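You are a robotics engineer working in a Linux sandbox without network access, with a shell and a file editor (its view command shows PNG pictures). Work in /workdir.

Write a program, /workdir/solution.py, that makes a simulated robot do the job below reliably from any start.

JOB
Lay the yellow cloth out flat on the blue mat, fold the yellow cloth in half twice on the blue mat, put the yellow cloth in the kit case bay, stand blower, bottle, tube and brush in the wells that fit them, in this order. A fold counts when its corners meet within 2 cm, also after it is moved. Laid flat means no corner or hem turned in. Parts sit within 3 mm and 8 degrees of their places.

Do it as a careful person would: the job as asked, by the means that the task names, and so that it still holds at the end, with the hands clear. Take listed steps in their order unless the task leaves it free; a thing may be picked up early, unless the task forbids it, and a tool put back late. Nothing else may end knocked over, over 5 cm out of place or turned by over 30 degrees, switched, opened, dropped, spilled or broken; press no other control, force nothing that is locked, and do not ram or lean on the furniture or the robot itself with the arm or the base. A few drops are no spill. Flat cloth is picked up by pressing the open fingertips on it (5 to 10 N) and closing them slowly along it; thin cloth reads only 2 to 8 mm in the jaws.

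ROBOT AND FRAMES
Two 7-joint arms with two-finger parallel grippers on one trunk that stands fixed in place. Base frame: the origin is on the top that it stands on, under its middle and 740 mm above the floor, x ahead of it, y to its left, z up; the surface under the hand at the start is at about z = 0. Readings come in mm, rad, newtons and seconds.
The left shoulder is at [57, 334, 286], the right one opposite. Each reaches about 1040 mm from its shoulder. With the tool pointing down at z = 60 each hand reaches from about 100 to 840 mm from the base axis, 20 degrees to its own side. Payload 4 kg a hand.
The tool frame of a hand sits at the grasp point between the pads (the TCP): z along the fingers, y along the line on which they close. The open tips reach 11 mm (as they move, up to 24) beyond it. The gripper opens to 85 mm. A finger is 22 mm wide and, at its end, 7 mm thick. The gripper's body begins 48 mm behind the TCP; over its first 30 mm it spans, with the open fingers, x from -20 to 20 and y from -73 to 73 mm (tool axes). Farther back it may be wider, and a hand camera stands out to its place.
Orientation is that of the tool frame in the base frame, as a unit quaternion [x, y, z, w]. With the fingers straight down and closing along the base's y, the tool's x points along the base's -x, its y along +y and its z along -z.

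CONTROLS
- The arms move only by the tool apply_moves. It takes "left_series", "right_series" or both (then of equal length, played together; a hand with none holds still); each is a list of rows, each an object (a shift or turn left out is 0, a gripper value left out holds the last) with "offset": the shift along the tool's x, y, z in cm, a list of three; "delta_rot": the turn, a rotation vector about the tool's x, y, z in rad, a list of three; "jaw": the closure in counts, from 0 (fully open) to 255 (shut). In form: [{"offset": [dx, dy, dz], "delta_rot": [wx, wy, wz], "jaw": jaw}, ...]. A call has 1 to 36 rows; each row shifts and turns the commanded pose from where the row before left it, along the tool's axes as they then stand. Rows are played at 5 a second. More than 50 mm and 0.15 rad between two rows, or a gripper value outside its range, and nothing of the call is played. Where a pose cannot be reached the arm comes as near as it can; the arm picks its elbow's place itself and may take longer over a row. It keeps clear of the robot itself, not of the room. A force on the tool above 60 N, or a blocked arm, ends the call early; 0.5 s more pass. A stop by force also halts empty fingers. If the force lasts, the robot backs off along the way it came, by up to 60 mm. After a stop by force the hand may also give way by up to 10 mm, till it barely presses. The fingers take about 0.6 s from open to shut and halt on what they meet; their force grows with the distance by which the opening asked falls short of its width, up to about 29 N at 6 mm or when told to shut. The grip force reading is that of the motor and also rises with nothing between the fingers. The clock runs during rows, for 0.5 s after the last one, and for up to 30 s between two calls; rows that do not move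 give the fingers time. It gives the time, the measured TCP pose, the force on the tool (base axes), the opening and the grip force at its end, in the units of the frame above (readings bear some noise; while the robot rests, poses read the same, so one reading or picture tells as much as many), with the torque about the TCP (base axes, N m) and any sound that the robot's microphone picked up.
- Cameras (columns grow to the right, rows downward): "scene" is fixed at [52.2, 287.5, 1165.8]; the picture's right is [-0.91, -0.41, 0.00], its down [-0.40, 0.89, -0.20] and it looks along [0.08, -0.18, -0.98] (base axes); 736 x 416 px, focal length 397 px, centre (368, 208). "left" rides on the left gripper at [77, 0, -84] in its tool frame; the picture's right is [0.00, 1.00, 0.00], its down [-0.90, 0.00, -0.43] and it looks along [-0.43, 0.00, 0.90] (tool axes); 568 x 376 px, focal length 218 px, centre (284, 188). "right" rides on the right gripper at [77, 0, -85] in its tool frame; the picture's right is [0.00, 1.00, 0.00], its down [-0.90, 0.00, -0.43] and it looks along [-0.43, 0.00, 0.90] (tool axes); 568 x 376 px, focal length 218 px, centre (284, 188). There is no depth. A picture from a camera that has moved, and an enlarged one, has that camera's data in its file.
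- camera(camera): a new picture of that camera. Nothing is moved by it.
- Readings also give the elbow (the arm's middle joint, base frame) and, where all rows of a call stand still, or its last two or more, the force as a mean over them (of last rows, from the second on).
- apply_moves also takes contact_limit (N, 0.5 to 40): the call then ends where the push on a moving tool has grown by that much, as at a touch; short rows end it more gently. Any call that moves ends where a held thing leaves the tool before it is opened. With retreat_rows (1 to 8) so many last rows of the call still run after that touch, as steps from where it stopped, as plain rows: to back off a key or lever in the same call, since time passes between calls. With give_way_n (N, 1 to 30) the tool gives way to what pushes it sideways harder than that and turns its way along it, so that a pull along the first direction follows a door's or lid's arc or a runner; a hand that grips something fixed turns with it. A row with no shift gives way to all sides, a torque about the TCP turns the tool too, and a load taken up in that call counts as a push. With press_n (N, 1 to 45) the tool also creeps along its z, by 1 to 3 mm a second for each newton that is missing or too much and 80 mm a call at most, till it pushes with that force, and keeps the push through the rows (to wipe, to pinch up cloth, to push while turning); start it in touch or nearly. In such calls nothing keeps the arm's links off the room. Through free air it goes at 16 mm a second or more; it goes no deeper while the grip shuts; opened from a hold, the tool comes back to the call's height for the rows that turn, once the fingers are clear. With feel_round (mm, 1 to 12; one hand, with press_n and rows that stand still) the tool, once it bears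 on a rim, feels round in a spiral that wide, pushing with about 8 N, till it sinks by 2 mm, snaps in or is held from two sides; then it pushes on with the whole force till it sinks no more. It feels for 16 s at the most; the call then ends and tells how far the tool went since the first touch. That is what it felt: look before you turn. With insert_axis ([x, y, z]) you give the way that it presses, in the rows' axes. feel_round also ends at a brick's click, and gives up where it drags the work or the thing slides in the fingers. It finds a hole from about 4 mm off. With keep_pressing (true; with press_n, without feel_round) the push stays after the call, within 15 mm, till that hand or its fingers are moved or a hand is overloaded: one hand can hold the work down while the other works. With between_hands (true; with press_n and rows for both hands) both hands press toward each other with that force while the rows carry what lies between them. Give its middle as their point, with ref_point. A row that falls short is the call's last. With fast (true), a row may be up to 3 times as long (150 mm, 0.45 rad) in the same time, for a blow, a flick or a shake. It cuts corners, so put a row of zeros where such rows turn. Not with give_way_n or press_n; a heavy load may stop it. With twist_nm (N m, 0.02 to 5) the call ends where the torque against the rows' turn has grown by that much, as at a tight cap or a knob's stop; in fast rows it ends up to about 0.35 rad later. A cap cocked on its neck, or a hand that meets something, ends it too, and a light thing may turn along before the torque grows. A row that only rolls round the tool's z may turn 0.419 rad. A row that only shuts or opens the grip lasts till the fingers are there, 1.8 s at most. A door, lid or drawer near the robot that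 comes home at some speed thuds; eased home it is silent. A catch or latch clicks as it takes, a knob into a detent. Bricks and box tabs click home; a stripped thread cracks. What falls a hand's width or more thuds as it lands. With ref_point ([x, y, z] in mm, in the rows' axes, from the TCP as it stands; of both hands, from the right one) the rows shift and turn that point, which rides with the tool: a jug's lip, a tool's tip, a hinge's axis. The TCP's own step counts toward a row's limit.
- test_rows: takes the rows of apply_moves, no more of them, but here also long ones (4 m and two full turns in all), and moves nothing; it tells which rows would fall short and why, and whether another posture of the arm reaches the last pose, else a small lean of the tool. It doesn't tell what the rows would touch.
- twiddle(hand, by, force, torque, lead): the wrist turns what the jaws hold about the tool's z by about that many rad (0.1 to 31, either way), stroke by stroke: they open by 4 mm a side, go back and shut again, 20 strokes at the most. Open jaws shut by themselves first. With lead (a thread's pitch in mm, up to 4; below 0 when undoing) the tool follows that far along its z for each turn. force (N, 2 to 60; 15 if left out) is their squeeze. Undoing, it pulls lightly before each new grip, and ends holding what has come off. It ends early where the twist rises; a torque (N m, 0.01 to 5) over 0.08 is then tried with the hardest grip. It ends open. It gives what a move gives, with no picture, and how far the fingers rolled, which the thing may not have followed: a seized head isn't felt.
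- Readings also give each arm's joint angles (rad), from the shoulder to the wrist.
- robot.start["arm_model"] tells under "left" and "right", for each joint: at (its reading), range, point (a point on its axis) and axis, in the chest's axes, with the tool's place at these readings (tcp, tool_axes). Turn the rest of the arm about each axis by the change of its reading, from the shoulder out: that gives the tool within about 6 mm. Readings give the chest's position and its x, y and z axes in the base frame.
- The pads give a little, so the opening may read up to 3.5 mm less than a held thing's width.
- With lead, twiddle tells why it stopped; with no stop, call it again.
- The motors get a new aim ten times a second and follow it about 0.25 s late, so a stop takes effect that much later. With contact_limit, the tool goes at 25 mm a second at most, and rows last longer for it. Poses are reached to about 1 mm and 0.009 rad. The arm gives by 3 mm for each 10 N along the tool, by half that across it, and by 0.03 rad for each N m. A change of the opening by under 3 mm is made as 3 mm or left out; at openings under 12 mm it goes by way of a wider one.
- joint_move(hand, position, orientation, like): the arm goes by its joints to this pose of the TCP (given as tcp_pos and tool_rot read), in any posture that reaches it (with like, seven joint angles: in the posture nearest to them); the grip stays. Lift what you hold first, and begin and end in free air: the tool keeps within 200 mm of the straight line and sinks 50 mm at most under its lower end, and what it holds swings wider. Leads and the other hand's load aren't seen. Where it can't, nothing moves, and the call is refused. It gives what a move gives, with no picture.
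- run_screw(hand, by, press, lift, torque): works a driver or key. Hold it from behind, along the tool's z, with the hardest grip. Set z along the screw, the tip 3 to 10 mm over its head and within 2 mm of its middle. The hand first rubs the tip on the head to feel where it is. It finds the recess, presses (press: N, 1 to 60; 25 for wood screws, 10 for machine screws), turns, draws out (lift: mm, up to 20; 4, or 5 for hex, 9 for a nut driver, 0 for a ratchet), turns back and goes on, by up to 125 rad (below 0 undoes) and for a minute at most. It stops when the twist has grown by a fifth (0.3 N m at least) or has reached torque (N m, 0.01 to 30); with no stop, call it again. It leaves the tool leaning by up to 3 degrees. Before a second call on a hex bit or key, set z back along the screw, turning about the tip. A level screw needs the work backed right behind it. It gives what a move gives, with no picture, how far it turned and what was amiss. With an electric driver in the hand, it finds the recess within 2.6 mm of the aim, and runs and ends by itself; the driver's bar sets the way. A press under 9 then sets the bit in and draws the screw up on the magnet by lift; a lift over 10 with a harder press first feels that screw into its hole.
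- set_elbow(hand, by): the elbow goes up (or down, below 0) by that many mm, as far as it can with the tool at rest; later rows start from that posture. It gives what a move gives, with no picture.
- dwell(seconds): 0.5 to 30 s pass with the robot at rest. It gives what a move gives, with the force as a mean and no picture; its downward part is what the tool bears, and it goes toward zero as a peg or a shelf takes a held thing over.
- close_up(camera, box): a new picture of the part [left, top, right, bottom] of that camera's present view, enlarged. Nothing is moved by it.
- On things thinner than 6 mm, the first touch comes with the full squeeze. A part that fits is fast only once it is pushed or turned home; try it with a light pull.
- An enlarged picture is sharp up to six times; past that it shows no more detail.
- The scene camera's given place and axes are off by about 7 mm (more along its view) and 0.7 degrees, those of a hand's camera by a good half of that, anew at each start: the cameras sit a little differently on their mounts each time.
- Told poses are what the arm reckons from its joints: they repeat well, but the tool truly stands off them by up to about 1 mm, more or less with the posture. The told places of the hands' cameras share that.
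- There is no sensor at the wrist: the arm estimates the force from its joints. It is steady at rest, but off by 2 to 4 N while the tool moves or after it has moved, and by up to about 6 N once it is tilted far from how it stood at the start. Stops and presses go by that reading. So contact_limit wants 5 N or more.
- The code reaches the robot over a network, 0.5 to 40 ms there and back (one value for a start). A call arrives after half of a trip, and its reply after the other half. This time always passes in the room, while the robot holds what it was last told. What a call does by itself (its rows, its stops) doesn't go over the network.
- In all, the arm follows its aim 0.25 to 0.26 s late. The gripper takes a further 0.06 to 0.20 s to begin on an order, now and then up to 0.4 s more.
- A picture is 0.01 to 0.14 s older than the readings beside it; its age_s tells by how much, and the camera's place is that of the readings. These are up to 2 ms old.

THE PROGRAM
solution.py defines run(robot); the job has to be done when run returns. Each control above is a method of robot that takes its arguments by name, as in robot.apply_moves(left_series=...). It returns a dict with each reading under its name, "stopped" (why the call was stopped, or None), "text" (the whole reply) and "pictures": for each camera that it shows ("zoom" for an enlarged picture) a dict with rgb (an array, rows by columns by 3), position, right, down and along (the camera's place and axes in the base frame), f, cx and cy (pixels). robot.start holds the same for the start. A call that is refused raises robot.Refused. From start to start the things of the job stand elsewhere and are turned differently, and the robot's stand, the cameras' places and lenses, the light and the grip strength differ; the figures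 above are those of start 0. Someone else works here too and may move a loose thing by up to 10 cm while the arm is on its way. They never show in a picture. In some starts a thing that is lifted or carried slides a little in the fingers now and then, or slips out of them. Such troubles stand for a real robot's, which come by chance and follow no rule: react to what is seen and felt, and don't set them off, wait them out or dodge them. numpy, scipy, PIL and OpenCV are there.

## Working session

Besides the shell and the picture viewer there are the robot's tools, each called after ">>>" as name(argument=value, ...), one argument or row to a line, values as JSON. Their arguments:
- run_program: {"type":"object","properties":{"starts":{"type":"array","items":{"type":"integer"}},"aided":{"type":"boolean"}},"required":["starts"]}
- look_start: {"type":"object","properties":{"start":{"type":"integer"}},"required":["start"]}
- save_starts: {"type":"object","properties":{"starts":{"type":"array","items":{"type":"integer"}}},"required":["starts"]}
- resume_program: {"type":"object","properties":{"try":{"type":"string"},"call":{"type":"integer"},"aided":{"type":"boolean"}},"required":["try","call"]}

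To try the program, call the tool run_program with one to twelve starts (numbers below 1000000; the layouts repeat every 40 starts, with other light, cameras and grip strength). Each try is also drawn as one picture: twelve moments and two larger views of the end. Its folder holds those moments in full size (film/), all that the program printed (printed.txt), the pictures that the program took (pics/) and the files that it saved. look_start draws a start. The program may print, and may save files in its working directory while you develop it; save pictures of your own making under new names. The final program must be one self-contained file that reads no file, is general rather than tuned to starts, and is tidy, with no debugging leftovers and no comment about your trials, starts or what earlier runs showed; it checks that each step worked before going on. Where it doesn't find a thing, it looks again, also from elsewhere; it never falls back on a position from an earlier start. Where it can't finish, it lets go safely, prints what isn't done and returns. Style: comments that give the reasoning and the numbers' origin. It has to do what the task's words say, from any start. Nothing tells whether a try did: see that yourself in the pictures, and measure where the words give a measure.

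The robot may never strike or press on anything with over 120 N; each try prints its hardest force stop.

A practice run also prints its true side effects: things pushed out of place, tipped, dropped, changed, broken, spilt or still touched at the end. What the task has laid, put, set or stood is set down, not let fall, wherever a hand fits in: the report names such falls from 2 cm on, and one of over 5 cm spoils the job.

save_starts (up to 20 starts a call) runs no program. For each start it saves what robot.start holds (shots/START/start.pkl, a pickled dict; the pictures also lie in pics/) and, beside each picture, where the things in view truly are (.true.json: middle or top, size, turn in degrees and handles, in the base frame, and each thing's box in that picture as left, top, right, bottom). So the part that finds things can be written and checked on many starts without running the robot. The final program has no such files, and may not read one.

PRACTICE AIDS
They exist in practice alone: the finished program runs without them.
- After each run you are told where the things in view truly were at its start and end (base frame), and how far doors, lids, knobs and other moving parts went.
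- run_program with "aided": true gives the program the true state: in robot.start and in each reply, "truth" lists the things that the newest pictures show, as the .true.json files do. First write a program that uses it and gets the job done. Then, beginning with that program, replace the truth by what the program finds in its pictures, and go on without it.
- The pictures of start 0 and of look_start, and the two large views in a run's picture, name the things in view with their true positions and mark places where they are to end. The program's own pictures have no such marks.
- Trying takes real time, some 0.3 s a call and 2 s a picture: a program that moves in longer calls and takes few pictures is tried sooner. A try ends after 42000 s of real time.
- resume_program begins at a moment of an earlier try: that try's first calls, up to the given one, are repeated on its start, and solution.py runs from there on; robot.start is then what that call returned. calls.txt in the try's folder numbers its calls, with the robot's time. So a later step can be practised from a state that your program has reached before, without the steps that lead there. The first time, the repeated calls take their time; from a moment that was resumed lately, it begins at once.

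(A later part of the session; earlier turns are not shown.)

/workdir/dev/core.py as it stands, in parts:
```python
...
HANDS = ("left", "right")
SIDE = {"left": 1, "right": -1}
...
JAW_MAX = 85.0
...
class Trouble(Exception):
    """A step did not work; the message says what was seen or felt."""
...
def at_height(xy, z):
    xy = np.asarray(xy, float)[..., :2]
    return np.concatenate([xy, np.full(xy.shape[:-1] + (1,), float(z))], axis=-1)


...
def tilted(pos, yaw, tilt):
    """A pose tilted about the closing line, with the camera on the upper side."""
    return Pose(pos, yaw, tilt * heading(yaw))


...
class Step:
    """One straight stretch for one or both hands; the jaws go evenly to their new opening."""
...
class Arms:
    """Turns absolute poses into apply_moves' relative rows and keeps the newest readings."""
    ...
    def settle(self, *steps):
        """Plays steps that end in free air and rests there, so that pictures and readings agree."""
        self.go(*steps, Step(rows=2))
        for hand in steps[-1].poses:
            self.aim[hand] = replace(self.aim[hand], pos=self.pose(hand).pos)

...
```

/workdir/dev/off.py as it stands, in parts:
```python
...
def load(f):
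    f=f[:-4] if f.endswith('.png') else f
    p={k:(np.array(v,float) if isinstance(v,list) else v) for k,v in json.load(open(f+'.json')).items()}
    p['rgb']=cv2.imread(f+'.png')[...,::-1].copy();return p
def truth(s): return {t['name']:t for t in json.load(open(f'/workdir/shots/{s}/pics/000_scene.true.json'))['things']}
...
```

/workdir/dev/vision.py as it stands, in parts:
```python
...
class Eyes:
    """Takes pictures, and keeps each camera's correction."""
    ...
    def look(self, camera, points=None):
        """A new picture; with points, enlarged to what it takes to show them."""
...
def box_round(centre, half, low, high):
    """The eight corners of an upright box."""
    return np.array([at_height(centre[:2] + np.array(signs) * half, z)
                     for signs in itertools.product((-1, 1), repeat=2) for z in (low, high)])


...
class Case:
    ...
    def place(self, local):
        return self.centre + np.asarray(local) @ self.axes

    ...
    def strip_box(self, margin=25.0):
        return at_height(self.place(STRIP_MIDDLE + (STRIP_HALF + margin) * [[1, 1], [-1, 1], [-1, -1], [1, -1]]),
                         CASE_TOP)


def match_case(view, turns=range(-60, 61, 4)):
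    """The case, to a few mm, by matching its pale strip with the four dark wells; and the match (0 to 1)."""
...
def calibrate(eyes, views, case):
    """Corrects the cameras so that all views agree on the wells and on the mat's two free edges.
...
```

```bash
cd /workdir; cat dev/vision.py; cat dev/spy.py; cat dev/off.py; cat mont.py
```

```text
# ---------------------------------------------------------------- cameras


class View:
    """A picture with its camera. mount corrects the told place (mm) and axes (rad), in the camera's axes."""

    def __init__(self, camera, picture, mount):
        self.camera, self.picture = camera, picture
        told = np.column_stack([picture["right"], picture["down"], picture["along"]])
        self.axes = told @ Rotation.from_rotvec(mount[3:]).as_matrix()
        self.position = picture["position"] + told @ mount[:3]
        self.f, self.centre = picture["f"], np.array([picture["cx"], picture["cy"]])
        self.size = np.array(picture["rgb"].shape[1::-1])

    def project(self, points):
        local = (np.asarray(points, float) - self.position) @ self.axes
        return self.centre + self.f * local[..., :2] / np.maximum(local[..., 2:], 1.0)

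    def on_plane(self, pixels, z):
        flat = (np.asarray(pixels, float) - self.centre) / self.f
        rays = at_height(flat, 1.0) @ self.axes.T
        return (self.position + rays * (z - self.position[2]) / rays[..., 2:])[..., :2]

    def shows(self, points):
        pixels = self.project(points)
        return np.all((pixels > 1) & (pixels < self.size - 1), axis=-1)

    def sample(self, layer, points):
        """A layer's values at a 2-D array of points in the room; 0 outside the picture."""
        pixels = (self.project(points) - 0.5).astype(np.float32)
        return cv2.remap(layer.astype(np.float32), pixels[..., 0], pixels[..., 1], cv2.INTER_LINEAR)

    @cached_property
    def rgb(self):
        return cv2.GaussianBlur(self.picture["rgb"].astype(np.float32), (0, 0), 0.6)

    @cached_property
    def whiteness(self):
        """The weakest channel: high on white and pale grey alone, low on all colours and on black."""
        return self.rgb.min(axis=2)

    @cached_property
    def colours(self):
        """Masks by hue, which holds under any light. The mat's own brightness parts pale from dark."""
        hue, saturation, value = cv2.split(cv2.cvtColor(self.rgb / 255, cv2.COLOR_RGB2HSV))
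        lit = value > 0.07
        blue = (hue > 190) & (hue < 250) & (saturation > 0.27) & lit
        level = np.median(value[blue]) if blue.sum() > 200 else 0.55
        blue &= value > 0.3 * level
        return {"blue": blue,
                "cap": blue & (hue > np.median(hue[blue]) + 6) if blue.any() else blue,
                "yellow": (hue > 35) & (hue < 80) & (saturation > 0.33) & lit,
                "red": ((hue > 335) | (hue < 11)) & (saturation > 0.45) & lit,
                "orange": (hue > 5) & (hue < 34) & (saturation > 0.5) & lit,
                "green": (hue > 110) & (hue < 185) & (saturation > 0.4) & lit,
                "pale": (saturation < 0.27) & (value > 0.45 * level),
                "dark": ~blue & (value < 0.7 * level) & ((saturation < 0.45) | (value < 0.15))}


class Eyes:
    """Takes pictures, and keeps each camera's correction."""

    def __init__(self, robot, arms):
        self.robot, self.arms = robot, arms
        self.mounts = {camera: np.zeros(6) for camera in HANDS + ("scene",)}
        self.first = robot.start["pictures"]
        self.first_pose = {hand: arms.pose(hand) for hand in HANDS}

    def view(self, camera, picture):
        return View(camera, picture, self.mounts[camera])

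    def expected(self, camera):
        """The camera's present geometry, without a new picture: a hand's camera rides with the tool."""
        picture = dict(self.first[camera])
        if camera in HANDS:
            then, now = self.first_pose[camera], self.arms.pose(camera)
            turn = now.axes @ then.axes.T
            picture.update({axis: turn @ picture[axis] for axis in ("right", "down", "along")},
                           position=now.pos + turn @ (picture["position"] - then.pos))
        return self.view(camera, picture)

    def look(self, camera, points=None):
        """A new picture; with points, enlarged to what it takes to show them."""
        if points is not None:
            whole = self.expected(camera)
            pixels = whole.project(np.reshape(points, (-1, 3)))
            low, high = (np.clip(bound, 0, whole.size) for bound in (pixels.min(axis=0), pixels.max(axis=0)))
            share = max(np.max((high - low) / whole.size), 1 / 6)  # no more detail past six times
            if share < 0.9:
                half = share * whole.size / 2
                middle = np.clip((low + high) / 2, half, whole.size - half)
                box = [int(round(edge)) for edge in (*(middle - half), *(middle + half))]
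                return self.view(camera, self.robot.close_up(camera=camera, box=box)["pictures"]["zoom"])
        return self.view(camera, self.robot.camera(camera=camera)["pictures"][camera])


def grid(low, high, pitch):
    """Points over a rectangle of the table, as rows along x by columns along y."""
    return np.stack(np.meshgrid(*(np.arange(a, b, pitch) for a, b in zip(low, high)), indexing="ij"), axis=-1)


def box_round(centre, half, low, high):
    """The eight corners of an upright box."""
    return np.array([at_height(centre[:2] + np.array(signs) * half, z)
                     for signs in itertools.product((-1, 1), repeat=2) for z in (low, high)])


# ---------------------------------------------------------------- the kit case and the mat

# Measured in rectified close-ups, from the case's middle, with x pointing from the wells to the bay.
CASE_HALF = np.array([148.0, 115.0])
CASE_TOP, CASE_FLOOR = 28.0, 4.0
STRIP_MIDDLE, STRIP_HALF = np.array([-112.0, 0.0]), np.array([32.0, 111.0])
BAY_MIDDLE, BAY_HALF = np.array([32.0, 0.0]), np.array([110.0, 109.0])
RIM_Z = 26.7  # the foot of a well's chamfer, which is the edge that shows
WELLS = {"blower": (-80.0, 20.2), "bottle": (-14.5, 15.7), "tube": (39.0, 11.7), "brush": (85.0, 8.7)}  # y, radius


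@dataclass(frozen=True, eq=False)
class Case:
    centre: np.ndarray
    turn: float

    @property
    def axes(self):
        return np.array([heading(self.turn), heading(self.turn + 90)])

    def place(self, local):
        return self.centre + np.asarray(local) @ self.axes

    def local(self, xy):
        return (np.asarray(xy)[..., :2] - self.centre) @ self.axes.T

    def well(self, name):
        return self.place([STRIP_MIDDLE[0], WELLS[name][0]])

    def outline(self):
        return self.place(CASE_HALF * [[1, 1], [-1, 1], [-1, -1], [1, -1]])

    def strip_box(self, margin=25.0):
        return at_height(self.place(STRIP_MIDDLE + (STRIP_HALF + margin) * [[1, 1], [-1, 1], [-1, -1], [1, -1]]),
                         CASE_TOP)


def match_case(view, turns=range(-60, 61, 4)):
    """The case, to a few mm, by matching its pale strip with the four dark wells; and the match (0 to 1)."""
    pitch, reach = 3.0, 135.0
    points = grid((-60, -400), (660, 720), pitch)
    plan = view.sample(view.whiteness, at_height(points, CASE_TOP))
    best = (None, 0.0)
    for turn in turns:
        local = Case(np.zeros(2), turn).local(grid((-reach, -reach), (reach + 1, reach + 1), pitch))
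        pale = np.all(np.abs(local) < STRIP_HALF, axis=-1)
        for y, radius in WELLS.values():
            pale &= np.linalg.norm(local - [0, y], axis=-1) > radius
        used = np.all(np.abs(local) < STRIP_HALF + [25, 5], axis=-1).astype(np.float32)
        pattern = used * (pale - pale.sum() / used.sum()).astype(np.float32)
        total, squares, product = (cv2.matchTemplate(image, kernel, cv2.TM_CCORR)
                                   for image, kernel in ((plan, used), (plan ** 2, used), (plan, pattern)))
        spread = np.maximum(squares - total ** 2 / used.sum(), 100.0 * used.sum())  # a floor of 10 grey levels
        scores = product / np.sqrt(spread * np.sum(pattern ** 2))
        peak = np.unravel_index(np.argmax(scores), scores.shape)
        if scores[peak] > best[1]:
            best = (Case(points[peak] + reach - STRIP_MIDDLE[0] * heading(turn), turn), float(scores[peak]))
    return best


def measure_well(view, guess, radius):
    """The middle of an empty well near guess, from its rim; None if most of the rim doesn't show."""
    rays = heading(np.arange(0, 360, 7.5)).T
    centre = np.array(guess, float)
    for play in (8.0, 3.5):
        radii = np.arange(radius + play, radius - play, -0.1)
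        points = at_height(centre + rays[:, None] * radii[:, None], RIM_Z)
        profiles = ndimage.gaussian_filter1d(view.sample(view.whiteness, points), 3, axis=1)
        level = np.percentile(profiles[:, 0], 75)
        rim = []
        for ray, profile, seen in zip(rays, profiles, view.shows(points).all(axis=1)):
            # Coming from the pale top, the rim is the steepest place of the first clear fall.
            fallen = np.flatnonzero(profile < 0.75 * profile[0])
            if seen and profile[0] > 0.7 * level and len(fallen):
                near = slice(max(fallen[0] - 10, 0), fallen[0] + 10)
                rim.append(centre + ray * radii[near][np.argmin(np.gradient(profile)[near])])
        if len(rim) < len(rays) / 2:
            return None
        fit = least_squares(lambda c: np.linalg.norm(rim - c[:2], axis=1) - c[2], [*centre, radius],
                            loss="cauchy", f_scale=0.3)
        centre = fit.x[:2]
    round_enough = np.sum(np.abs(fit.fun) < 0.7) > 0.6 * len(rays) and abs(fit.x[2] - radius) < 1.2 + 0.04 * radius
    return centre if round_enough else None


def measure_wells(view, case, names=WELLS):
    found = {name: measure_well(view, case.well(name), WELLS[name][1]) for name in names}
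    return {name: centre for name, centre in found.items() if centre is not None}


def fit_case(case, wells):
    """The case moved onto the measured wells; one well alone leaves its turn as it was."""
    def misfit(x):
        trial = Case(x[:2], x[2])
        return np.concatenate([trial.well(name) - centre for name, centre in wells.items()]
                              + [[0.05 * (x[2] - case.turn)]])
    x = least_squares(misfit, [*case.centre, case.turn]).x
    return Case(x[:2], x[2])


def mat_border(view, axis):
    """Points where the blue ends at the mat's white border: its far edge (axis 0) or right edge (axis 1)."""
    out, across = (np.arange(300.0, 800.0, 0.5), np.arange(-300.0, 200.0, 20.0)) if axis == 0 else \
                  (np.arange(-150.0, -650.0, -0.5), np.arange(150.0, 470.0, 15.0))
    points = np.stack(np.meshgrid(out, across), axis=-1)[..., ::1 - 2 * axis]
    blue, white = (view.sample(layer, at_height(points, 0)) for layer in (view.colours["blue"], view.whiteness))
    seen, border = view.shows(at_height(points, 0)), []
    for line in range(len(across)):
        # The mat's edge has 15 mm of blue before it and something brighter right behind it.
        solid = np.flatnonzero(ndimage.minimum_filter1d(blue[line], 30, origin=14) > 0.5)
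        if len(solid) and solid[-1] + 14 < len(out) and seen[line, solid[-1] + 14]:
            near = slice(solid[-1] - 8, solid[-1] + 14)
            low, high = white[line, near].min(), white[line, near].max()
            if high > 1.4 * low:
                border.append(points[line, near][np.argmax(white[line, near] > (low + high) / 2)])
    if len(border) < 6:
        return np.zeros((0, 2))
    border = np.array(border)
    return border[np.abs(border[:, axis] - np.median(border[:, axis])) < 10]


def calibrate(eyes, views, case):
    """Corrects the cameras so that all views agree on the wells and on the mat's two free edges.
    Returns the case and the mat's far x and right y."""
    cameras = list(eyes.mounts)
    # The stated errors of place (mm) and axes (rad) hold back what the views don't settle.
    doubt = np.array([[7.0, 7.0, 14.0] + [0.012] * 3 if camera == "scene" else [4.0] * 3 + [0.007] * 3
                      for camera in cameras])
    sightings, edges = [], [[], []]
    for view in views:
        rough, match = match_case(view, [case.turn + more for more in (-2, 0, 2)])
        wells = measure_wells(view, rough) if match > 0.5 else {}
        borders = [mat_border(view, axis) for axis in (0, 1)]
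        for axis in (0, 1):
            edges[axis].extend(borders[axis][:, axis])
        sightings.append((view, list(wells), view.project(at_height(np.reshape(list(wells.values()), (-1, 2)), RIM_Z)),
                          [view.project(at_height(border, 0)) for border in borders]))
    for hand in HANDS:
        if not any(view.camera == hand and len(names) >= 3 for view, names, _, _ in sightings):
            raise Trouble(f"the {hand} camera didn't find the wells")
    if min(len(edge) for edge in edges) < 6:
        raise Trouble("the edges of the blue mat weren't found")

    def misfit(x):
        mounts, trial = dict(zip(cameras, x[:18].reshape(3, 6) * doubt)), Case(x[18:20], x[20])
        normals, errors = Case(np.zeros(2), x[23]).axes, [x[:18]]
        for old, names, wells, borders in sightings:
            view = View(old.camera, old.picture, mounts[old.camera])
            # Weighted so that a well counts as 0.7 mm off (the arm's own error), a whole edge as 1 mm.
            truly = np.reshape([trial.well(name) for name in names], (-1, 2))
            errors.append((view.on_plane(wells, RIM_Z) - truly).ravel() / 0.7)
            errors += [(view.on_plane(borders[axis], 0) @ normals[axis] - x[21 + axis]) / 3.0 for axis in (0, 1)]
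        return np.concatenate(errors)

    start = np.concatenate([np.zeros(18), case.centre, [case.turn], [np.median(edge) for edge in edges], [0.0]])
    x = least_squares(misfit, least_squares(misfit, start).x, loss="soft_l1", f_scale=1.5).x
    eyes.mounts = dict(zip(cameras, x[:18].reshape(3, 6) * doubt))
    return Case(x[18:20], x[20]), x[21], x[22]


# ---------------------------------------------------------------- blower, bottle, tube and brush

# Each is a stack of cones, measured in side views: (lower z, radius, upper z, radius, colour).
SHAPES = {
    "blower": [(0, 19, 24, 19, "red"), (24, 19, 33, 23, "red"), (33, 23, 46, 25, "red"), (46, 25, 58, 22.5, "red"),
               (58, 22.5, 68, 17, "red"), (68, 17, 75, 7, "red"), (75, 6, 84, 4.5, "dark"), (84, 3, 116, 1.8, "dark")],
    "bottle": [(0, 15, 57, 15, "pale"), (57, 15, 60, 12.5, "pale"), (60, 9, 80, 9, "blue")],
    "tube": [(0, 11, 66, 11, "green"), (66, 12, 80, 12, "pale")],
    "brush": [(0, 8, 46, 8, "orange"), (46, 6.5, 54, 6.5, "pale"), (54, 5.5, 66, 6.5, "dark"), (66, 6.5, 74, 4, "dark")],
}
UP = np.array([0.0, 0.0, 1.0])
RING = heading(np.arange(0, 360, 15)).T


@dataclass(frozen=True, eq=False)
class Thing:
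    name: str
    foot: np.ndarray
    axis: np.ndarray

    @property
    def height(self):
        return SHAPES[self.name][-1][2]

    @property
    def radius(self):
        return max(cone[1] for cone in SHAPES[self.name])

    @property
    def upright(self):
        return self.axis[2] > np.cos(np.radians(20))

    def point(self, height):
        return self.foot + height * self.axis

    def box(self, margin):
        middle = self.point(self.height / 2)
        half = self.radius + margin + np.abs(self.axis[:2]) * self.height / 2
        return box_round(middle, half, self.foot[2] - 10, self.point(self.height)[2] + 10)


def standing(name, xy, z=0.0):
    return Thing(name, at_height(xy, z), UP)


def lying(name, middle, pointing):
    """A thing on its side. The blower's bulb lifts its axis: 6 mm over the 46 from its foot."""
    slope = 6 / 46 if name == "blower" else 0.0
    axis = unit(at_height(heading(pointing), slope))
    return Thing(name, at_height(middle - 40 * axis[:2], SHAPES[name][0][1]), axis)


def agreement(view, thing):
    """How well the thing, drawn into the view, covers its colours and no more: up to 1."""
    across = unit(np.cross(thing.axis, [0.6, 0.48, 0.64]))
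    ring = RING @ [across, np.cross(thing.axis, across)]
    eye = (view.position - thing.foot) @ thing.axis
    cones = sorted(SHAPES[thing.name], key=lambda cone: -abs((cone[0] + cone[2]) / 2 - eye))  # far ones first
    outlines = view.project([np.vstack([thing.point(z0) + r0 * ring, thing.point(z1) + r1 * ring])
                             for z0, r0, z1, r1, _ in cones]) - 0.5
    rim = int(np.clip(3.0 * view.f / np.linalg.norm(thing.point(40) - view.position), 2, 12))  # 3 mm
    low = np.maximum(outlines.min(axis=(0, 1)).astype(int) - rim, 0)
    high = np.minimum(outlines.max(axis=(0, 1)).astype(int) + rim + 2, view.size)
    if np.any(high - low < 2 * rim + 2):
        return 0.0
    drawn = np.zeros((high - low)[::-1], np.uint8)
    colours = list(dict.fromkeys(cone[4] for cone in SHAPES[thing.name]))
    for cone, outline in zip(cones, outlines):
        hull = cv2.convexHull(np.round((outline - low) * 16).astype(np.int32))
        cv2.fillConvexPoly(drawn, hull, 1 + colours.index(cone[4]), shift=4)
    window = np.s_[low[1]:high[1], low[0]:high[0]]
    hits = 0
    for label, colour in enumerate(colours, 1):
        mask = view.colours[colour][window]
        if colour == "green":  # the tube wears a white label
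            mask = mask | view.colours["pale"][window] & (np.count_nonzero(mask) > 0.1 * np.sum(drawn == label))
        hits += np.count_nonzero(mask[drawn == label])
    around = (cv2.dilate(drawn, np.ones((2 * rim + 1,) * 2, np.uint8)) > 0) & (drawn == 0)
    spill = np.count_nonzero(view.colours[colours[0]][window][around])
    area = cv2.contourArea(cv2.convexHull(outlines.reshape(-1, 2).astype(np.float32)))
    return (hits - spill / 2) / max(np.count_nonzero(drawn), 0.7 * area, 1.0)


def refine(views, make, start, steps, rounds=5):
    """Climbs from start, with steps that halve each round, to the thing make(x) that the views agree with best."""
    def score(x):
        thing = make(x)
        return sum(agreement(view, thing) for view in views) / len(views)
    x, best = np.array(start, float), score(np.array(start, float))
    for halving in range(rounds):
        moves = np.vstack([np.diag(steps), -np.diag(steps)]) / 2 ** halving
        for _ in range(8):
            scores = [score(x + move) for move in moves]
            if max(scores) <= best:
                break
            x, best = x + moves[np.argmax(scores)], max(scores)
    return make(x), best


def candidates(view, name, low, high):
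    """Places inside the rectangle at which the view has a patch of the thing's telling colours."""
    marks = {"blower": [("red", 42)], "bottle": [("pale", 35), ("cap", 72)],
             "tube": [("green", 30), ("pale", 76)], "brush": [("orange", 28)]}[name]
    places = []
    for colour, z in marks:
        inside = np.zeros(view.size[::-1], np.uint8)
        rectangle = grid(low, np.add(high, 1), 20.0).reshape(-1, 2)
        seen = rectangle[view.shows(at_height(rectangle, z))]
        if len(seen) < 3:
            continue
        cv2.fillConvexPoly(inside, cv2.convexHull(view.project(at_height(seen, z)).astype(np.int32)), 1)
        _, _, stats, middles = cv2.connectedComponentsWithStats(view.colours[colour] * inside)
        spots = view.on_plane(middles[1:] + 0.5, z)
        depth = (at_height(spots, z) - view.position) @ view.axes[:, 2]
        areas = stats[1:, cv2.CC_STAT_AREA] * (depth / view.f) ** 2  # mm2
        places += [spots[i] for i in np.argsort(-areas) if 40 < areas[i] < 9000][:4]
    return places


def find_thing(views, name, low, high):
    """The thing, standing or fallen, inside the rectangle, and how well the two best views agree with it."""
    def rated(thing):
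        scores = sorted(agreement(view, thing) for view in views if view.shows(thing.point(40)))
        return (float(np.mean(scores[-2:])) if scores else 0.0), thing

    def best_of(trials, make, steps):
        results = []
        for x in sorted(trials, key=lambda x: -rated(make(x))[0])[:3]:
            showing = [view for view in views if view.shows(make(x).point(40))]
            if showing:
                results.append(rated(refine(showing, make, x, steps, rounds=4)[0]))
        return max(results, key=lambda result: result[0], default=(0.0, None))

    places = [place for view in views for place in candidates(view, name, low, high)]
    score, thing = best_of(places, lambda x: standing(name, x), [6.0, 6.0])
    if score < 0.7:
        trials = [(*place, pointing) for place in places for pointing in range(0, 360, 45)]
        fallen = best_of(trials, lambda x: lying(name, x[:2], x[2]), [10.0, 10.0, 20.0])
        if fallen[0] > score + 0.05:
            score, thing = fallen
    return thing, score



import time
class Spy:
    """dev wrapper: logs notable replies and keeps the truth"""
    def __init__(s,robot):
        s._r=robot;s.Refused=robot.Refused;s.start=dict(robot.start);s.truth={};s.clock=0;s.n=0
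        if 'left_tcp_pos' not in s.start or 'scene' not in s.start.get('pictures',{}):
            s.start.update(s.dwell(seconds=.5));s.start['pictures']=s.camera(camera='scene')['pictures']
        s.note(s.start)
        global SPY;SPY=s
    def note(s,r):
        for t in r.get('truth') or []: s.truth[t['name']]=t
        s.clock=r.get('clock',s.clock)
    def __getattr__(s,k):
        f=getattr(s._r,k)
        def g(**kw):
            s.n+=1
            r=f(**kw);s.note(r)
            if k in('apply_moves','dwell','joint_move','set_elbow'):
                extra=[l[:170] for l in r['text'].split('\n') if not l.startswith(('left_','right_','chest','clock','left joints','right joints'))]
                if extra and 'changed by as much' not in extra[0]: print(f"[#{s.n} {s.clock:.0f}s]",extra)
            return r
        return g
    def cloth(s):
        t=s.truth.get('yellow cloth')
        return '' if t is None else f"{np.array(t['own_corners']).astype(int).tolist()} top {t['top_z']:.0f} open {t['lies_open']}".replace(', ',',')
    def corners(s): return np.array(s.truth['yellow cloth']['own_corners'])
import json,cv2,numpy as np,glob
def load(f):
    f=f[:-4] if f.endswith('.png') else f
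    p={k:(np.array(v,float) if isinstance(v,list) else v) for k,v in json.load(open(f+'.json')).items()}
    p['rgb']=cv2.imread(f+'.png')[...,::-1].copy();return p
def truth(s): return {t['name']:t for t in json.load(open(f'/workdir/shots/{s}/pics/000_scene.true.json'))['things']}
def proj(p,P):
    d=np.asarray(P,float)-p['position'];z=d@p['along']
    return np.stack([p['cx']+p['f']*(d@p['right'])/z,p['cy']+p['f']*(d@p['down'])/z],-1)
def samp(p,P):
    m=proj(p,P).astype(np.float32)-.5
    return cv2.remap(p['rgb'],m[...,0],m[...,1],cv2.INTER_CUBIC)
def save(name,im): cv2.imwrite('/workdir/pics/'+name+'.png',np.ascontiguousarray(im[...,::-1]))
def tile(ims,cols):
    h=max(i.shape[0] for i in ims);w=max(i.shape[1] for i in ims)
    ims=[np.pad(i,((0,h-i.shape[0]),(0,w-i.shape[1]),(0,0))) for i in ims]
    while len(ims)%cols: ims.append(np.zeros_like(ims[0]))
    return np.vstack([np.hstack(ims[i:i+cols]) for i in range(0,len(ims),cols)])
#!/usr/bin/env python3
import sys,cv2,numpy as np,os
# usage: mont.py out cols width files...
out,cols,w=sys.argv[1],int(sys.argv[2]),int(sys.argv[3])
ims=[]
for f in sys.argv[4:]:
    im=cv2.imread(f)
    if im is None: continue
    im=cv2.resize(im,(w,int(im.shape[0]*w/im.shape[1])),interpolation=cv2.INTER_AREA if w<im.shape[1] else cv2.INTER_CUBIC)
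    cv2.putText(im,os.path.basename(f)[:-4],(3,14),0,0.5,(255,255,255),1)
    ims.append(im)
h=max(i.shape[0] for i in ims)
ims=[np.pad(i,((0,h-i.shape[0]),(0,0),(0,0))) for i in ims]
while len(ims)%cols: ims.append(np.zeros_like(ims[0]))
cv2.imwrite(out,np.vstack([np.hstack(ims[i:i+cols]) for i in range(0,len(ims),cols)]))
```

```bash
cd /workdir; cat dev/e5.py; cat dev/e4.py; cat dev/t1.py; ls runs; cat shots/0/pics/000_scene.true.json | python3 -c "
import json,sys
d=json.load(sys.stdin)
for k,v in d.items():
    if k!='things': print(k,v)
for t in d['things']: print(t)
"; free -g; nproc
```

```text
def zoom_at(r,a,hand,P,half):
    p=a.pose(hand);R=p.axes
    pos=p.pos+R@[77,0,-85];ax=R@np.array([[0,1,0],[-.9026,0,-.4305],[-.4305,0,.9026]]).T
    q=(np.array(P)-pos)@ax;f=r.start['pictures'][hand]['f']
    u,v=284+f*q[0]/q[2],188+f*q[1]/q[2];w=min(284,max(48,f*half/q[2]));h=w*376/568
    u=np.clip(u,w,568-w);v=np.clip(v,h,376-h)
    r.close_up(camera=hand,box=[int(u-w),int(v-h),int(u+w),int(v+h)])
def run(robot):
    r=Spy(robot);a=Arms(r);T={k:np.array(v['centre']) for k,v in r.truth.items() if 'centre' in v}
    print({h:(r.start['pictures'][h]['f'],round(a.aim[h].yaw)) for h in HANDS})
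    cx,cy,_=T['kit case'];yc=cy-320;S=np.array([cx-112,cy,26])
    def tr(*s):
        try: a.settle(*s)
        except Trouble as e: pass
    tr(Step({h:tilted([cx+110,yc+140*SIDE[h],330],20*SIDE[h],25) for h in HANDS}))
    for h in HANDS: r.camera(camera=h);zoom_at(r,a,h,S,140)
    r.camera(camera='scene')
    tr(Step(dict(left=tilted([S[0]+60,cy+60,220],75,25))));zoom_at(r,a,'left',S,200)
    tr(Step(dict(left=tilted([430,560,400],75,25))))
    for pos,yaw,t in(([S[0]+20,cy-90,170],-85,30),([S[0]+60,cy-80,170],-150,25),([S[0]+70,cy-100,170],-25,10)):
        tr(Step(dict(right=tilted(pos,yaw,t))));zoom_at(r,a,'right',S,190)
    print(r.clock)
    for dy in(-75,-14,37,80):
        print(dy,[(y,t) for y in(-110,-90,-70,-50,-30) for t in(25,40) if in_reach('right',tilted([S[0],cy+dy,55],y,t)) and not a.can_follow('right',[tilted([S[0],cy+dy,170],y,t),tilted([S[0],cy+dy,55],y,t)])],
          [(y,t) for y in(-110,-90,-70,-50,-30) for t in(25,40) if in_reach('right',tilted([S[0],cy+dy,55],y,t))])
    tr(Step(dict(right=tilted([400,yc-100,250],-25,20))))
    for k in('air blower','lens fluid bottle','swab tube','lens brush'):
        p=unwound('right',tilted([*(T[k][:2]+[150,40]),150],-20,50))
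        if in_reach('right',p) and a.can_follow('right',[p]):
            tr(Step(dict(right=p)));zoom_at(r,a,'right',T[k],110);print(k,end=' ')
    tr(Step(dict(left=Pose([400,yc+150,200],270),right=Pose([400,yc-150,200],-270))))
    print(r.clock)
    tr(Step(dict(left=Pose([400,yc+30,200],270),right=Pose([400,yc-30,200],-270)),speed=100));print(a.pose('left').pos-a.pose('right').pos)
    tr(Step(dict(left=Pose([400,yc+80,200],270,[0,12]),right=Pose([400,yc-80,200],-270,[0,-12]))))
    tr(Step(dict(left=Pose([400,yc+15,200],270,[0,12]),right=Pose([400,yc-15,200],-270,[0,-12])),speed=60));print(a.pose('left').pos-a.pose('right').pos)
    tr(Step(dict(left=Pose([400,yc+200,200],270,[0,12]),right=Pose([400,yc-100,200],-270,[0,-12]))))
    tr(Step(dict(left=tilted([400,yc+200,250],90,95),right=Pose([400,yc-50,150],-180)),dict(right=40)));r.camera(camera='left')
    tr(Step(dict(right=Pose([400,yc-50,150],-90))));r.camera(camera='left')
def shots(r,tag=''):
    for h in HANDS: r.close_up(camera=h,box=[94,0,474,252])
    print(f'#{r.n} {r.clock:.0f}s',tag,r.cloth())
def lookstep(yc=30): return Step({h:tilted([340,yc+150*SIDE[h],320],90*SIDE[h],25) for h in HANDS},{h:85 for h in HANDS})
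def pinch(a,P,w=36):
    a.go(Step({h:p.raised(70) for h,p in P.items()},{h:w for h in P}),Step({h:p.raised(10) for h,p in P.items()}),Step({h:p.raised(-1) for h,p in P.items()},speed=30),Step(P,{h:0 for h in P},rows=5))
    print('  pinch',{h:(a.width(h),a.force(h)[2].item()) for h in P})
def run(robot):
    r=Spy(robot);a=Arms(r)
    # apex corner with the right hand, left end with the left
    pinch(a,dict(left=Pose([505,215,23],150),right=Pose([318,21,23],-90)))
    def at(d,x,z,yc=30): return {h:Pose([x,yc+SIDE[h]*d/2,z],SIDE[h]*135) for h in HANDS}
    a.go(Step({h:a.aim[h].raised(100) for h in HANDS}),Step(at(250,300,380)))
    f0=None
    for d in range(250,330,12):
        a.go(Step(at(d,300,380)));f=(a.force('right')[1]-a.force('left')[1])/2;print(d,round(f,1),end=' | ')
        if f>2.6: break
    d-=14
    a.go(Step(at(d,110,370)),Step(at(d,190,270),speed=150),Step(at(d,440,50),speed=150),Step(at(d,480,27),speed=100),Step(jaws={h:40 for h in HANDS},rows=3),Step(at(d,480,90)),lookstep())
    shots(r)
    c=r.corners();i=np.argsort(c[:,0])[:2];i=i[np.argsort(-c[i,1])]
    mid=c.mean(0)[:2];P={}
    for h,k in zip(HANDS,i):
        q=c[k,:2]+[10,-SIDE[h]*14]
        for t in range(0,40,2):
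            p=tilted([*q,0],90*SIDE[h],-t);p=p.moved(-p.axes@[11*(t>0),0,24.4]+[0,0,-1.5])
            if in_reach(h,p): break
        P[h]=p;print(h,t)
    pinch(a,P)
    for h in HANDS: r.camera(camera=h)
    def at(d,x,z,yc=10): return {h:Pose([x,yc+SIDE[h]*d/2,z],SIDE[h]*90) for h in HANDS}
    a.go(Step({h:a.aim[h].raised(100) for h in HANDS}),Step(at(250,250,380)))
    print(r.cloth())
    for d in range(250,330,10):
        a.go(Step(at(d,250,380)));f=(a.force('right')[1]-a.force('left')[1])/2;print(d,round(f,1),end=' | ')
        if f>2.6: break
    d-=14
    a.go(Step(at(d,110,370)),Step(at(d,190,270),speed=150),Step(at(d,440,50),speed=150),Step(at(d,480,27),speed=100),Step(jaws={h:40 for h in HANDS},rows=3),Step(at(d,480,90)),lookstep())
    shots(r)
    r.dwell(seconds=.5)
from off import *
import pickle,time
exec(open('core.py').read()+open('vision.py').read())
for s in range(28):
    d=pickle.load(open(f'../shots/{s}/start.pkl','rb'));T=truth(s)
    v=View('scene',d['pictures']['scene'],np.zeros(6));t0=time.time()
    c,m=match_case(v);t1=time.time()
    e=[mat_border(v,a) for a in(0,1)]
    out=[]
    for n,k in zip(SHAPES,('air blower','lens fluid bottle','swab tube','lens brush')):
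        th,sc=find_thing([v],n,(20,np.median(e[1][:,1]) if len(e[1]) else -450),(np.median(e[0][:,0]),200))
        out.append(f"{n[:3]} {sc:.2f}{'' if th is None or th.upright else ' LYING'} {None if th is None else np.round(th.foot[:2]-T[k]['centre'][:2]).astype(int)}")
    print(s,f'{m:.2f}',np.round(c.centre-T['kit case']['centre'][:2]).astype(int),c.turn,[(len(x),round(np.median(x[:,a])) if len(x) else 0) for a,x in enumerate(e)],*out,f'{t1-t0:.1f} {time.time()-t1:.1f}')
003_start4
004_start20
005_start11
005_start19
005_start9
006_start14
006_start18
006_start19
006_start20
006_start6
006_start9
007_start6
008_start18
008_start21
008_start5
008_start9
time_s 0.0
{'name': 'yellow cloth', 'centre': [319.0, 46.0, 21.0], 'corners': [[385.0, -47.0, 1.0], [334.0, 154.0, 1.0], [258.0, 116.0, 18.0], [311.0, -55.0, 9.0]], 'top_z': 65.0, 'own_corners': [[385.0, -47.0, 1.0], [312.0, 16.0, 10.0], [334.0, 154.0, 1.0], [312.0, -10.0, 38.0]], 'lies_open': 0.19, 'box': [303, 144, 342, 216]}
{'name': 'blue mat', 'top': [235.0, 60.0, 0.0], 'size': [864.0, 594.0], 'yaw': 90.0}
{'name': 'kit case bay', 'top': [377.0, 360.0, 4.0], 'size': [218.0, 220.0], 'yaw': 90.0}
{'name': 'air blower', 'centre': [400.0, -134.0, 58.0], 'size': [50.0, 50.0, 116.0], 'yaw': 28.0, 'tilt': 0, 'foot_top_z': [0.0, 116.0], 'box': [314, 101, 331, 125]}
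{'name': 'lens fluid bottle', 'centre': [97.0, -131.0, 40.0], 'size': [30.0, 30.0, 80.0], 'yaw': -44.0, 'tilt': 0, 'foot_top_z': [0.0, 80.0], 'box': [407, 146, 419, 162]}
{'name': 'swab tube', 'centre': [237.0, -161.0, 40.0], 'size': [24.0, 24.0, 80.0], 'yaw': 1.0, 'tilt': 0, 'foot_top_z': [0.0, 80.0], 'box': [371, 117, 379, 135]}
{'name': 'lens brush', 'centre': [224.0, -102.0, 37.0], 'size': [16.0, 16.0, 74.0], 'yaw': 115.0, 'tilt': 0, 'foot_top_z': [0.0, 74.0], 'box': [368, 140, 374, 152]}
{'name': 'kit case', 'centre': [345.0, 360.0, 14.0], 'size': [230.0, 296.0, 28.0], 'yaw': 90.0, 'tilt': 0, 'foot_top_z': [0.0, 28.0], 'box': [200, 213, 330, 313]}
               total        used        free      shared  buff/cache   available
Mem:               3           0           3           0           0           3
Swap:              0           0           0
2
```

View /workdir/start0/pics/000_scene.png

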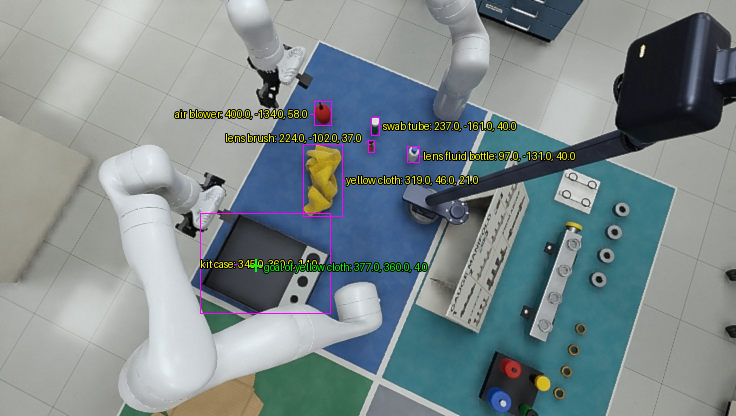

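```bash
cd /workdir/dev; python3 -c "
from off import *
for s in range(28):
    T=truth(s);c=T['kit case']['centre']
    print(s,c[:2],[(int(T[k]['centre'][0]),int(T[k]['centre'][1]-c[1])) for k in('air blower','lens fluid bottle','swab tube','lens brush')],[[int(p[0]),int(p[1]-c[1]),int(p[2])] for p in T['yellow cloth']['own_corners']])
" | sed 's/, /,/g'; ls ../runs/008_start5 ../runs/007_start6; cd ..; ./mont.py pics/a.png 3 568 shots/{0,1,2,3,4,5}/pics/000_left.png
```

```text
0 [345.0,360.0] [(400,-494),(97,-491),(237,-521),(224,-462)] [[385,-407,1],[312,-344,10],[334,-206,1],[312,-370,38]]
1 [345.0,360.0] [(396,-389),(80,-576),(363,-630),(250,-556)] [[328,-398,1],[286,-328,3],[342,-136,1],[261,-318,1]]
2 [295.0,310.0] [(396,-561),(412,-694),(46,-441),(201,-516)] [[309,-436,13],[248,-347,10],[297,-265,7],[269,-355,60]]
3 [345.0,360.0] [(189,-466),(280,-493),(252,-665),(285,-572)] [[256,-441,4],[222,-354,10],[290,-260,4],[206,-357,49]]
4 [345.0,360.0] [(192,-631),(250,-530),(285,-581),(298,-478)] [[267,-472,1],[261,-360,1],[373,-252,1],[237,-358,38]]
5 [295.0,310.0] [(339,-412),(426,-549),(268,-616),(169,-480)] [[259,-455,1],[236,-354,10],[298,-282,5],[286,-364,50]]
6 [345.0,360.0] [(221,-561),(385,-584),(321,-536),(290,-608)] [[336,-440,13],[301,-353,1],[380,-237,1],[253,-351,11]]
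7 [295.0,310.0] [(186,-666),(274,-564),(152,-474),(120,-548)] [[188,-427,23],[144,-340,5],[210,-173,2],[99,-342,5]]
8 [345.0,260.0] [(402,-585),(351,-444),(226,-523),(249,-565)] [[386,-406,16],[318,-319,1],[273,-162,1],[288,-338,9]]
9 [345.0,360.0] [(147,-498),(365,-683),(263,-604),(350,-558)] [[306,-469,1],[266,-376,11],[333,-297,2],[362,-337,50]]
10 [345.0,360.0] [(162,-624),(440,-532),(395,-372),(320,-550)] [[236,-441,1],[215,-343,10],[236,-267,6],[209,-328,49]]
11 [345.0,260.0] [(179,-584),(153,-427),(273,-505),(294,-548)] [[302,-429,1],[236,-342,2],[288,-183,1],[283,-312,34]]
12 [345.0,260.0] [(448,-632),(440,-501),(317,-654),(173,-466)] [[299,-464,12],[291,-367,5],[370,-198,1],[335,-375,37]]
13 [345.0,360.0] [(351,-646),(360,-423),(306,-520),(364,-527)] [[295,-442,3],[310,-346,1],[376,-211,1],[411,-327,1]]
14 [345.0,360.0] [(390,-495),(441,-580),(324,-637),(232,-525)] [[245,-448,1],[227,-360,11],[276,-203,1],[225,-350,47]]
15 [345.0,310.0] [(366,-473),(155,-682),(341,-543),(176,-593)] [[320,-407,1],[251,-325,4],[283,-207,1],[332,-300,26]]
16 [345.0,360.0] [(405,-436),(302,-664),(462,-537),(226,-540)] [[243,-514,3],[222,-417,10],[270,-327,6],[230,-431,47]]
17 [345.0,360.0] [(470,-677),(387,-502),(456,-513),(312,-470)] [[258,-431,1],[232,-346,1],[305,-156,1],[233,-311,35]]
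18 [295.0,360.0] [(220,-664),(309,-555),(293,-633),(365,-554)] [[263,-433,18],[191,-373,6],[246,-212,3],[133,-383,1]]
19 [345.0,360.0] [(385,-565),(161,-662),(178,-509),(298,-613)] [[283,-457,1],[231,-356,1],[234,-222,1],[238,-347,49]]
20 [345.0,360.0] [(337,-564),(212,-622),(339,-659),(266,-628)] [[276,-479,11],[251,-383,7],[356,-233,3],[249,-384,64]]
21 [345.0,260.0] [(319,-497),(469,-488),(407,-555),(143,-558)] [[314,-386,2],[256,-314,1],[304,-183,2],[241,-347,33]]
22 [345.0,360.0] [(314,-651),(206,-498),(307,-482),(395,-555)] [[214,-433,1],[209,-337,12],[309,-189,1],[198,-339,28]]
23 [345.0,360.0] [(329,-672),(451,-617),(206,-469),(369,-455)] [[218,-449,1],[191,-334,3],[254,-242,15],[225,-359,54]]
24 [345.0,360.0] [(369,-422),(335,-530),(443,-507),(232,-529)] [[251,-428,1],[216,-329,10],[311,-204,1],[206,-272,19]]
25 [345.0,360.0] [(356,-446),(457,-627),(340,-680),(267,-458)] [[253,-395,7],[205,-327,8],[295,-167,1],[182,-315,1]]
26 [345.0,360.0] [(145,-434),(437,-649),(402,-456),(404,-601)] [[256,-413,2],[205,-344,10],[239,-142,1],[156,-343,1]]
27 [345.0,310.0] [(406,-594),(338,-615),(239,-459),(404,-496)] [[284,-452,11],[298,-349,2],[394,-249,1],[298,-356,42]]
../runs/007_start6:
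calls.txt
film.png
printed.txt
solution.py

../runs/008_start5:
calls.txt
film.png
printed.txt
solution.py
```

View /workdir/pics/a.png

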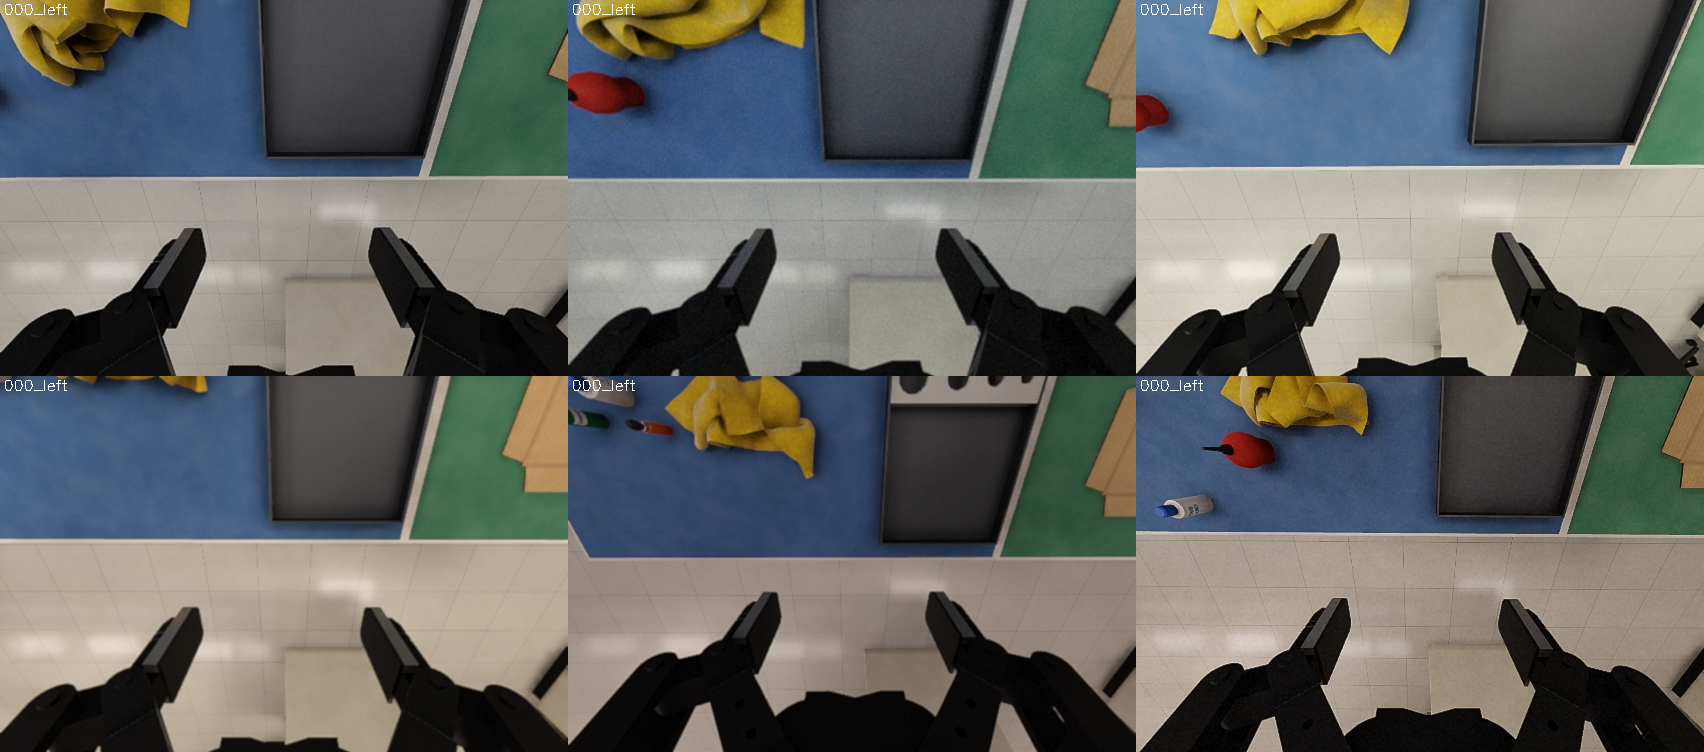

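```bash
cd /workdir/dev; cat > survey.py <<'EOF'
# ---------------------------------------------------------------- the survey


class Site:
    """The robot with what it has learnt of the table: the case, the mat's edges and the cameras' corrections."""

    def __init__(self, robot):
        self.robot = robot
        self.arms = Arms(robot)
        self.eyes = Eyes(robot, self.arms)
        self.case, self.far, self.right = None, None, None

    def lookout(self, x, y):
        """Poses from which both hands' cameras look straight down on the mat, 280 apart."""
        return {hand: tilted([x, y + 140 * SIDE[hand], 330], 30 * SIDE[hand], 25) for hand in HANDS}

    def find_case(self):
        for x, y in ((420, 60), (380, 160), (460, -40)):
            self.arms.settle(Step(self.lookout(x, y), dict.fromkeys(HANDS, JAW_MAX)))
            views = [self.eyes.look(camera) for camera in self.eyes.mounts]
            case, match = max((match_case(view) for view in views), key=lambda result: result[1])
            if match > 0.6:
                return case, views
        raise Trouble("the kit case wasn't found")

    def survey(self):
        """Sees the wells and the mat's edges with each hand turned several ways, which shows up the
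        errors of its camera's mount: they turn with the hand, and the table doesn't."""
        case, views = self.find_case()
        strip = case.place(STRIP_MIDDLE)

        def over(dx, dy, z, yaw, tilt):
            return tilted(at_height(strip + [dx, dy], z), yaw, tilt)

        views += [self.eyes.look(camera, case.strip_box()) for camera in self.eyes.mounts]
        aside = tilted([430, strip[1] + 200, 400], 90, 25)
        for left, right, near in ((over(60, 60, 230, 75, 25), over(100, -520, 300, -100, 25), "left"),
                                  (over(50, 40, 300, 170, 12), over(100, -480, 300, -175, 15), "left"),
                                  (aside, over(20, -100, 190, -85, 30), "right"),
                                  (aside, over(70, -100, 190, -25, 10), "right")):
            self.arms.settle(Step({"left": left}), Step({"right": right}))
            views += [self.eyes.look(near, case.strip_box()), self.eyes.look(near)]
            if near == "left":
                views.append(self.eyes.look("right"))
        self.case, self.far, self.right = calibrate(self.eyes, views, case)
EOF
cat > spy.py <<'EOF'


import time,pickle,os
class Spy:
    """dev wrapper: logs notable replies and keeps the truth"""
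    def __init__(s,robot):
        s._r=robot;s.Refused=robot.Refused;s.start=dict(robot.start);s.truth={};s.clock=0;s.n=0;s.last=''
        s.resumed=s.start.get('clock',1)>0
        if s.resumed:
            s.start.update(s.dwell(seconds=.5))
            s.start['pictures']={c:s.camera(camera=c)['pictures'][c] for c in('scene','left','right')}
        s.note(s.start)
        global SPY;SPY=s
    def note(s,r):
        for t in r.get('truth') or []: s.truth[t['name']]=t
        s.clock=r.get('clock',s.clock)
    def __getattr__(s,k):
        f=getattr(s._r,k)
        def g(**kw):
            s.n+=1
            r=f(**kw);s.note(r)
            if k in('apply_moves','dwell','joint_move','set_elbow'):
                extra=[l[:150] for l in r['text'].split('\n') if not l.startswith(('left_','right_','chest','clock','left joints','right joints')) and 'changed by as much' not in l and 'stops so far' not in l]
                if extra: print(f"[#{s.n} {s.clock:.0f}s]",extra)
            return r
        return g
    def cloth(s):
        t=s.truth.get('yellow cloth')
        return '' if t is None else f"{np.array(t['own_corners']).astype(int).tolist()} top {t['top_z']:.0f} open {t['lies_open']}".replace(', ',',')
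    def corners(s): return np.array(s.truth['yellow cloth']['own_corners'])
def log(*a): print(f'#{SPY.n} {SPY.clock:.0f}s',*a)
def R0(x,d=0): return str(np.round(np.array(x,float),d).tolist() if d else np.round(np.array(x,float)).astype(int).tolist()).replace(' ','')
EOF
cat > e6.py <<'EOF'
def run(robot):
    r=Spy(robot);s=Site(r);T=dict(r.truth)
    t0=time.process_time()
    s.survey()
    log('case err',R0(s.case.centre-T['kit case']['centre'][:2],1),round(s.case.turn,2),'far',round(s.far-s.case.centre[0],1),'right',round(s.right-s.case.centre[1],1),'cpu',round(time.process_time()-t0))
    print({c:R0(m*[1,1,1,1e3,1e3,1e3]) for c,m in s.eyes.mounts.items()})
    s.arms.settle(Step({'right':s.lookout(420,0)['right']}),Step(s.lookout(420,0)))
    for c in s.eyes.mounts:
        s.eyes.look(c,box_round(np.array(T['yellow cloth']['centre']),170,0,60))
        s.eyes.look(c,box_round(np.array([260,s.case.centre[1]-540]),np.array([240,190]),0,100))
    print(os.getcwd(),os.path.exists('/workdir/dev/core.py'))
EOF
cat > ../mk <<'EOF'
#!/bin/bash
cd /workdir/dev; for f in "$@"; do cat $f.py; echo; echo; done > ../solution.py; python3 -m py_compile ../solution.py
EOF
chmod +x ../mk; ../mk core vision survey spy e6
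```

```text
(no output)
```

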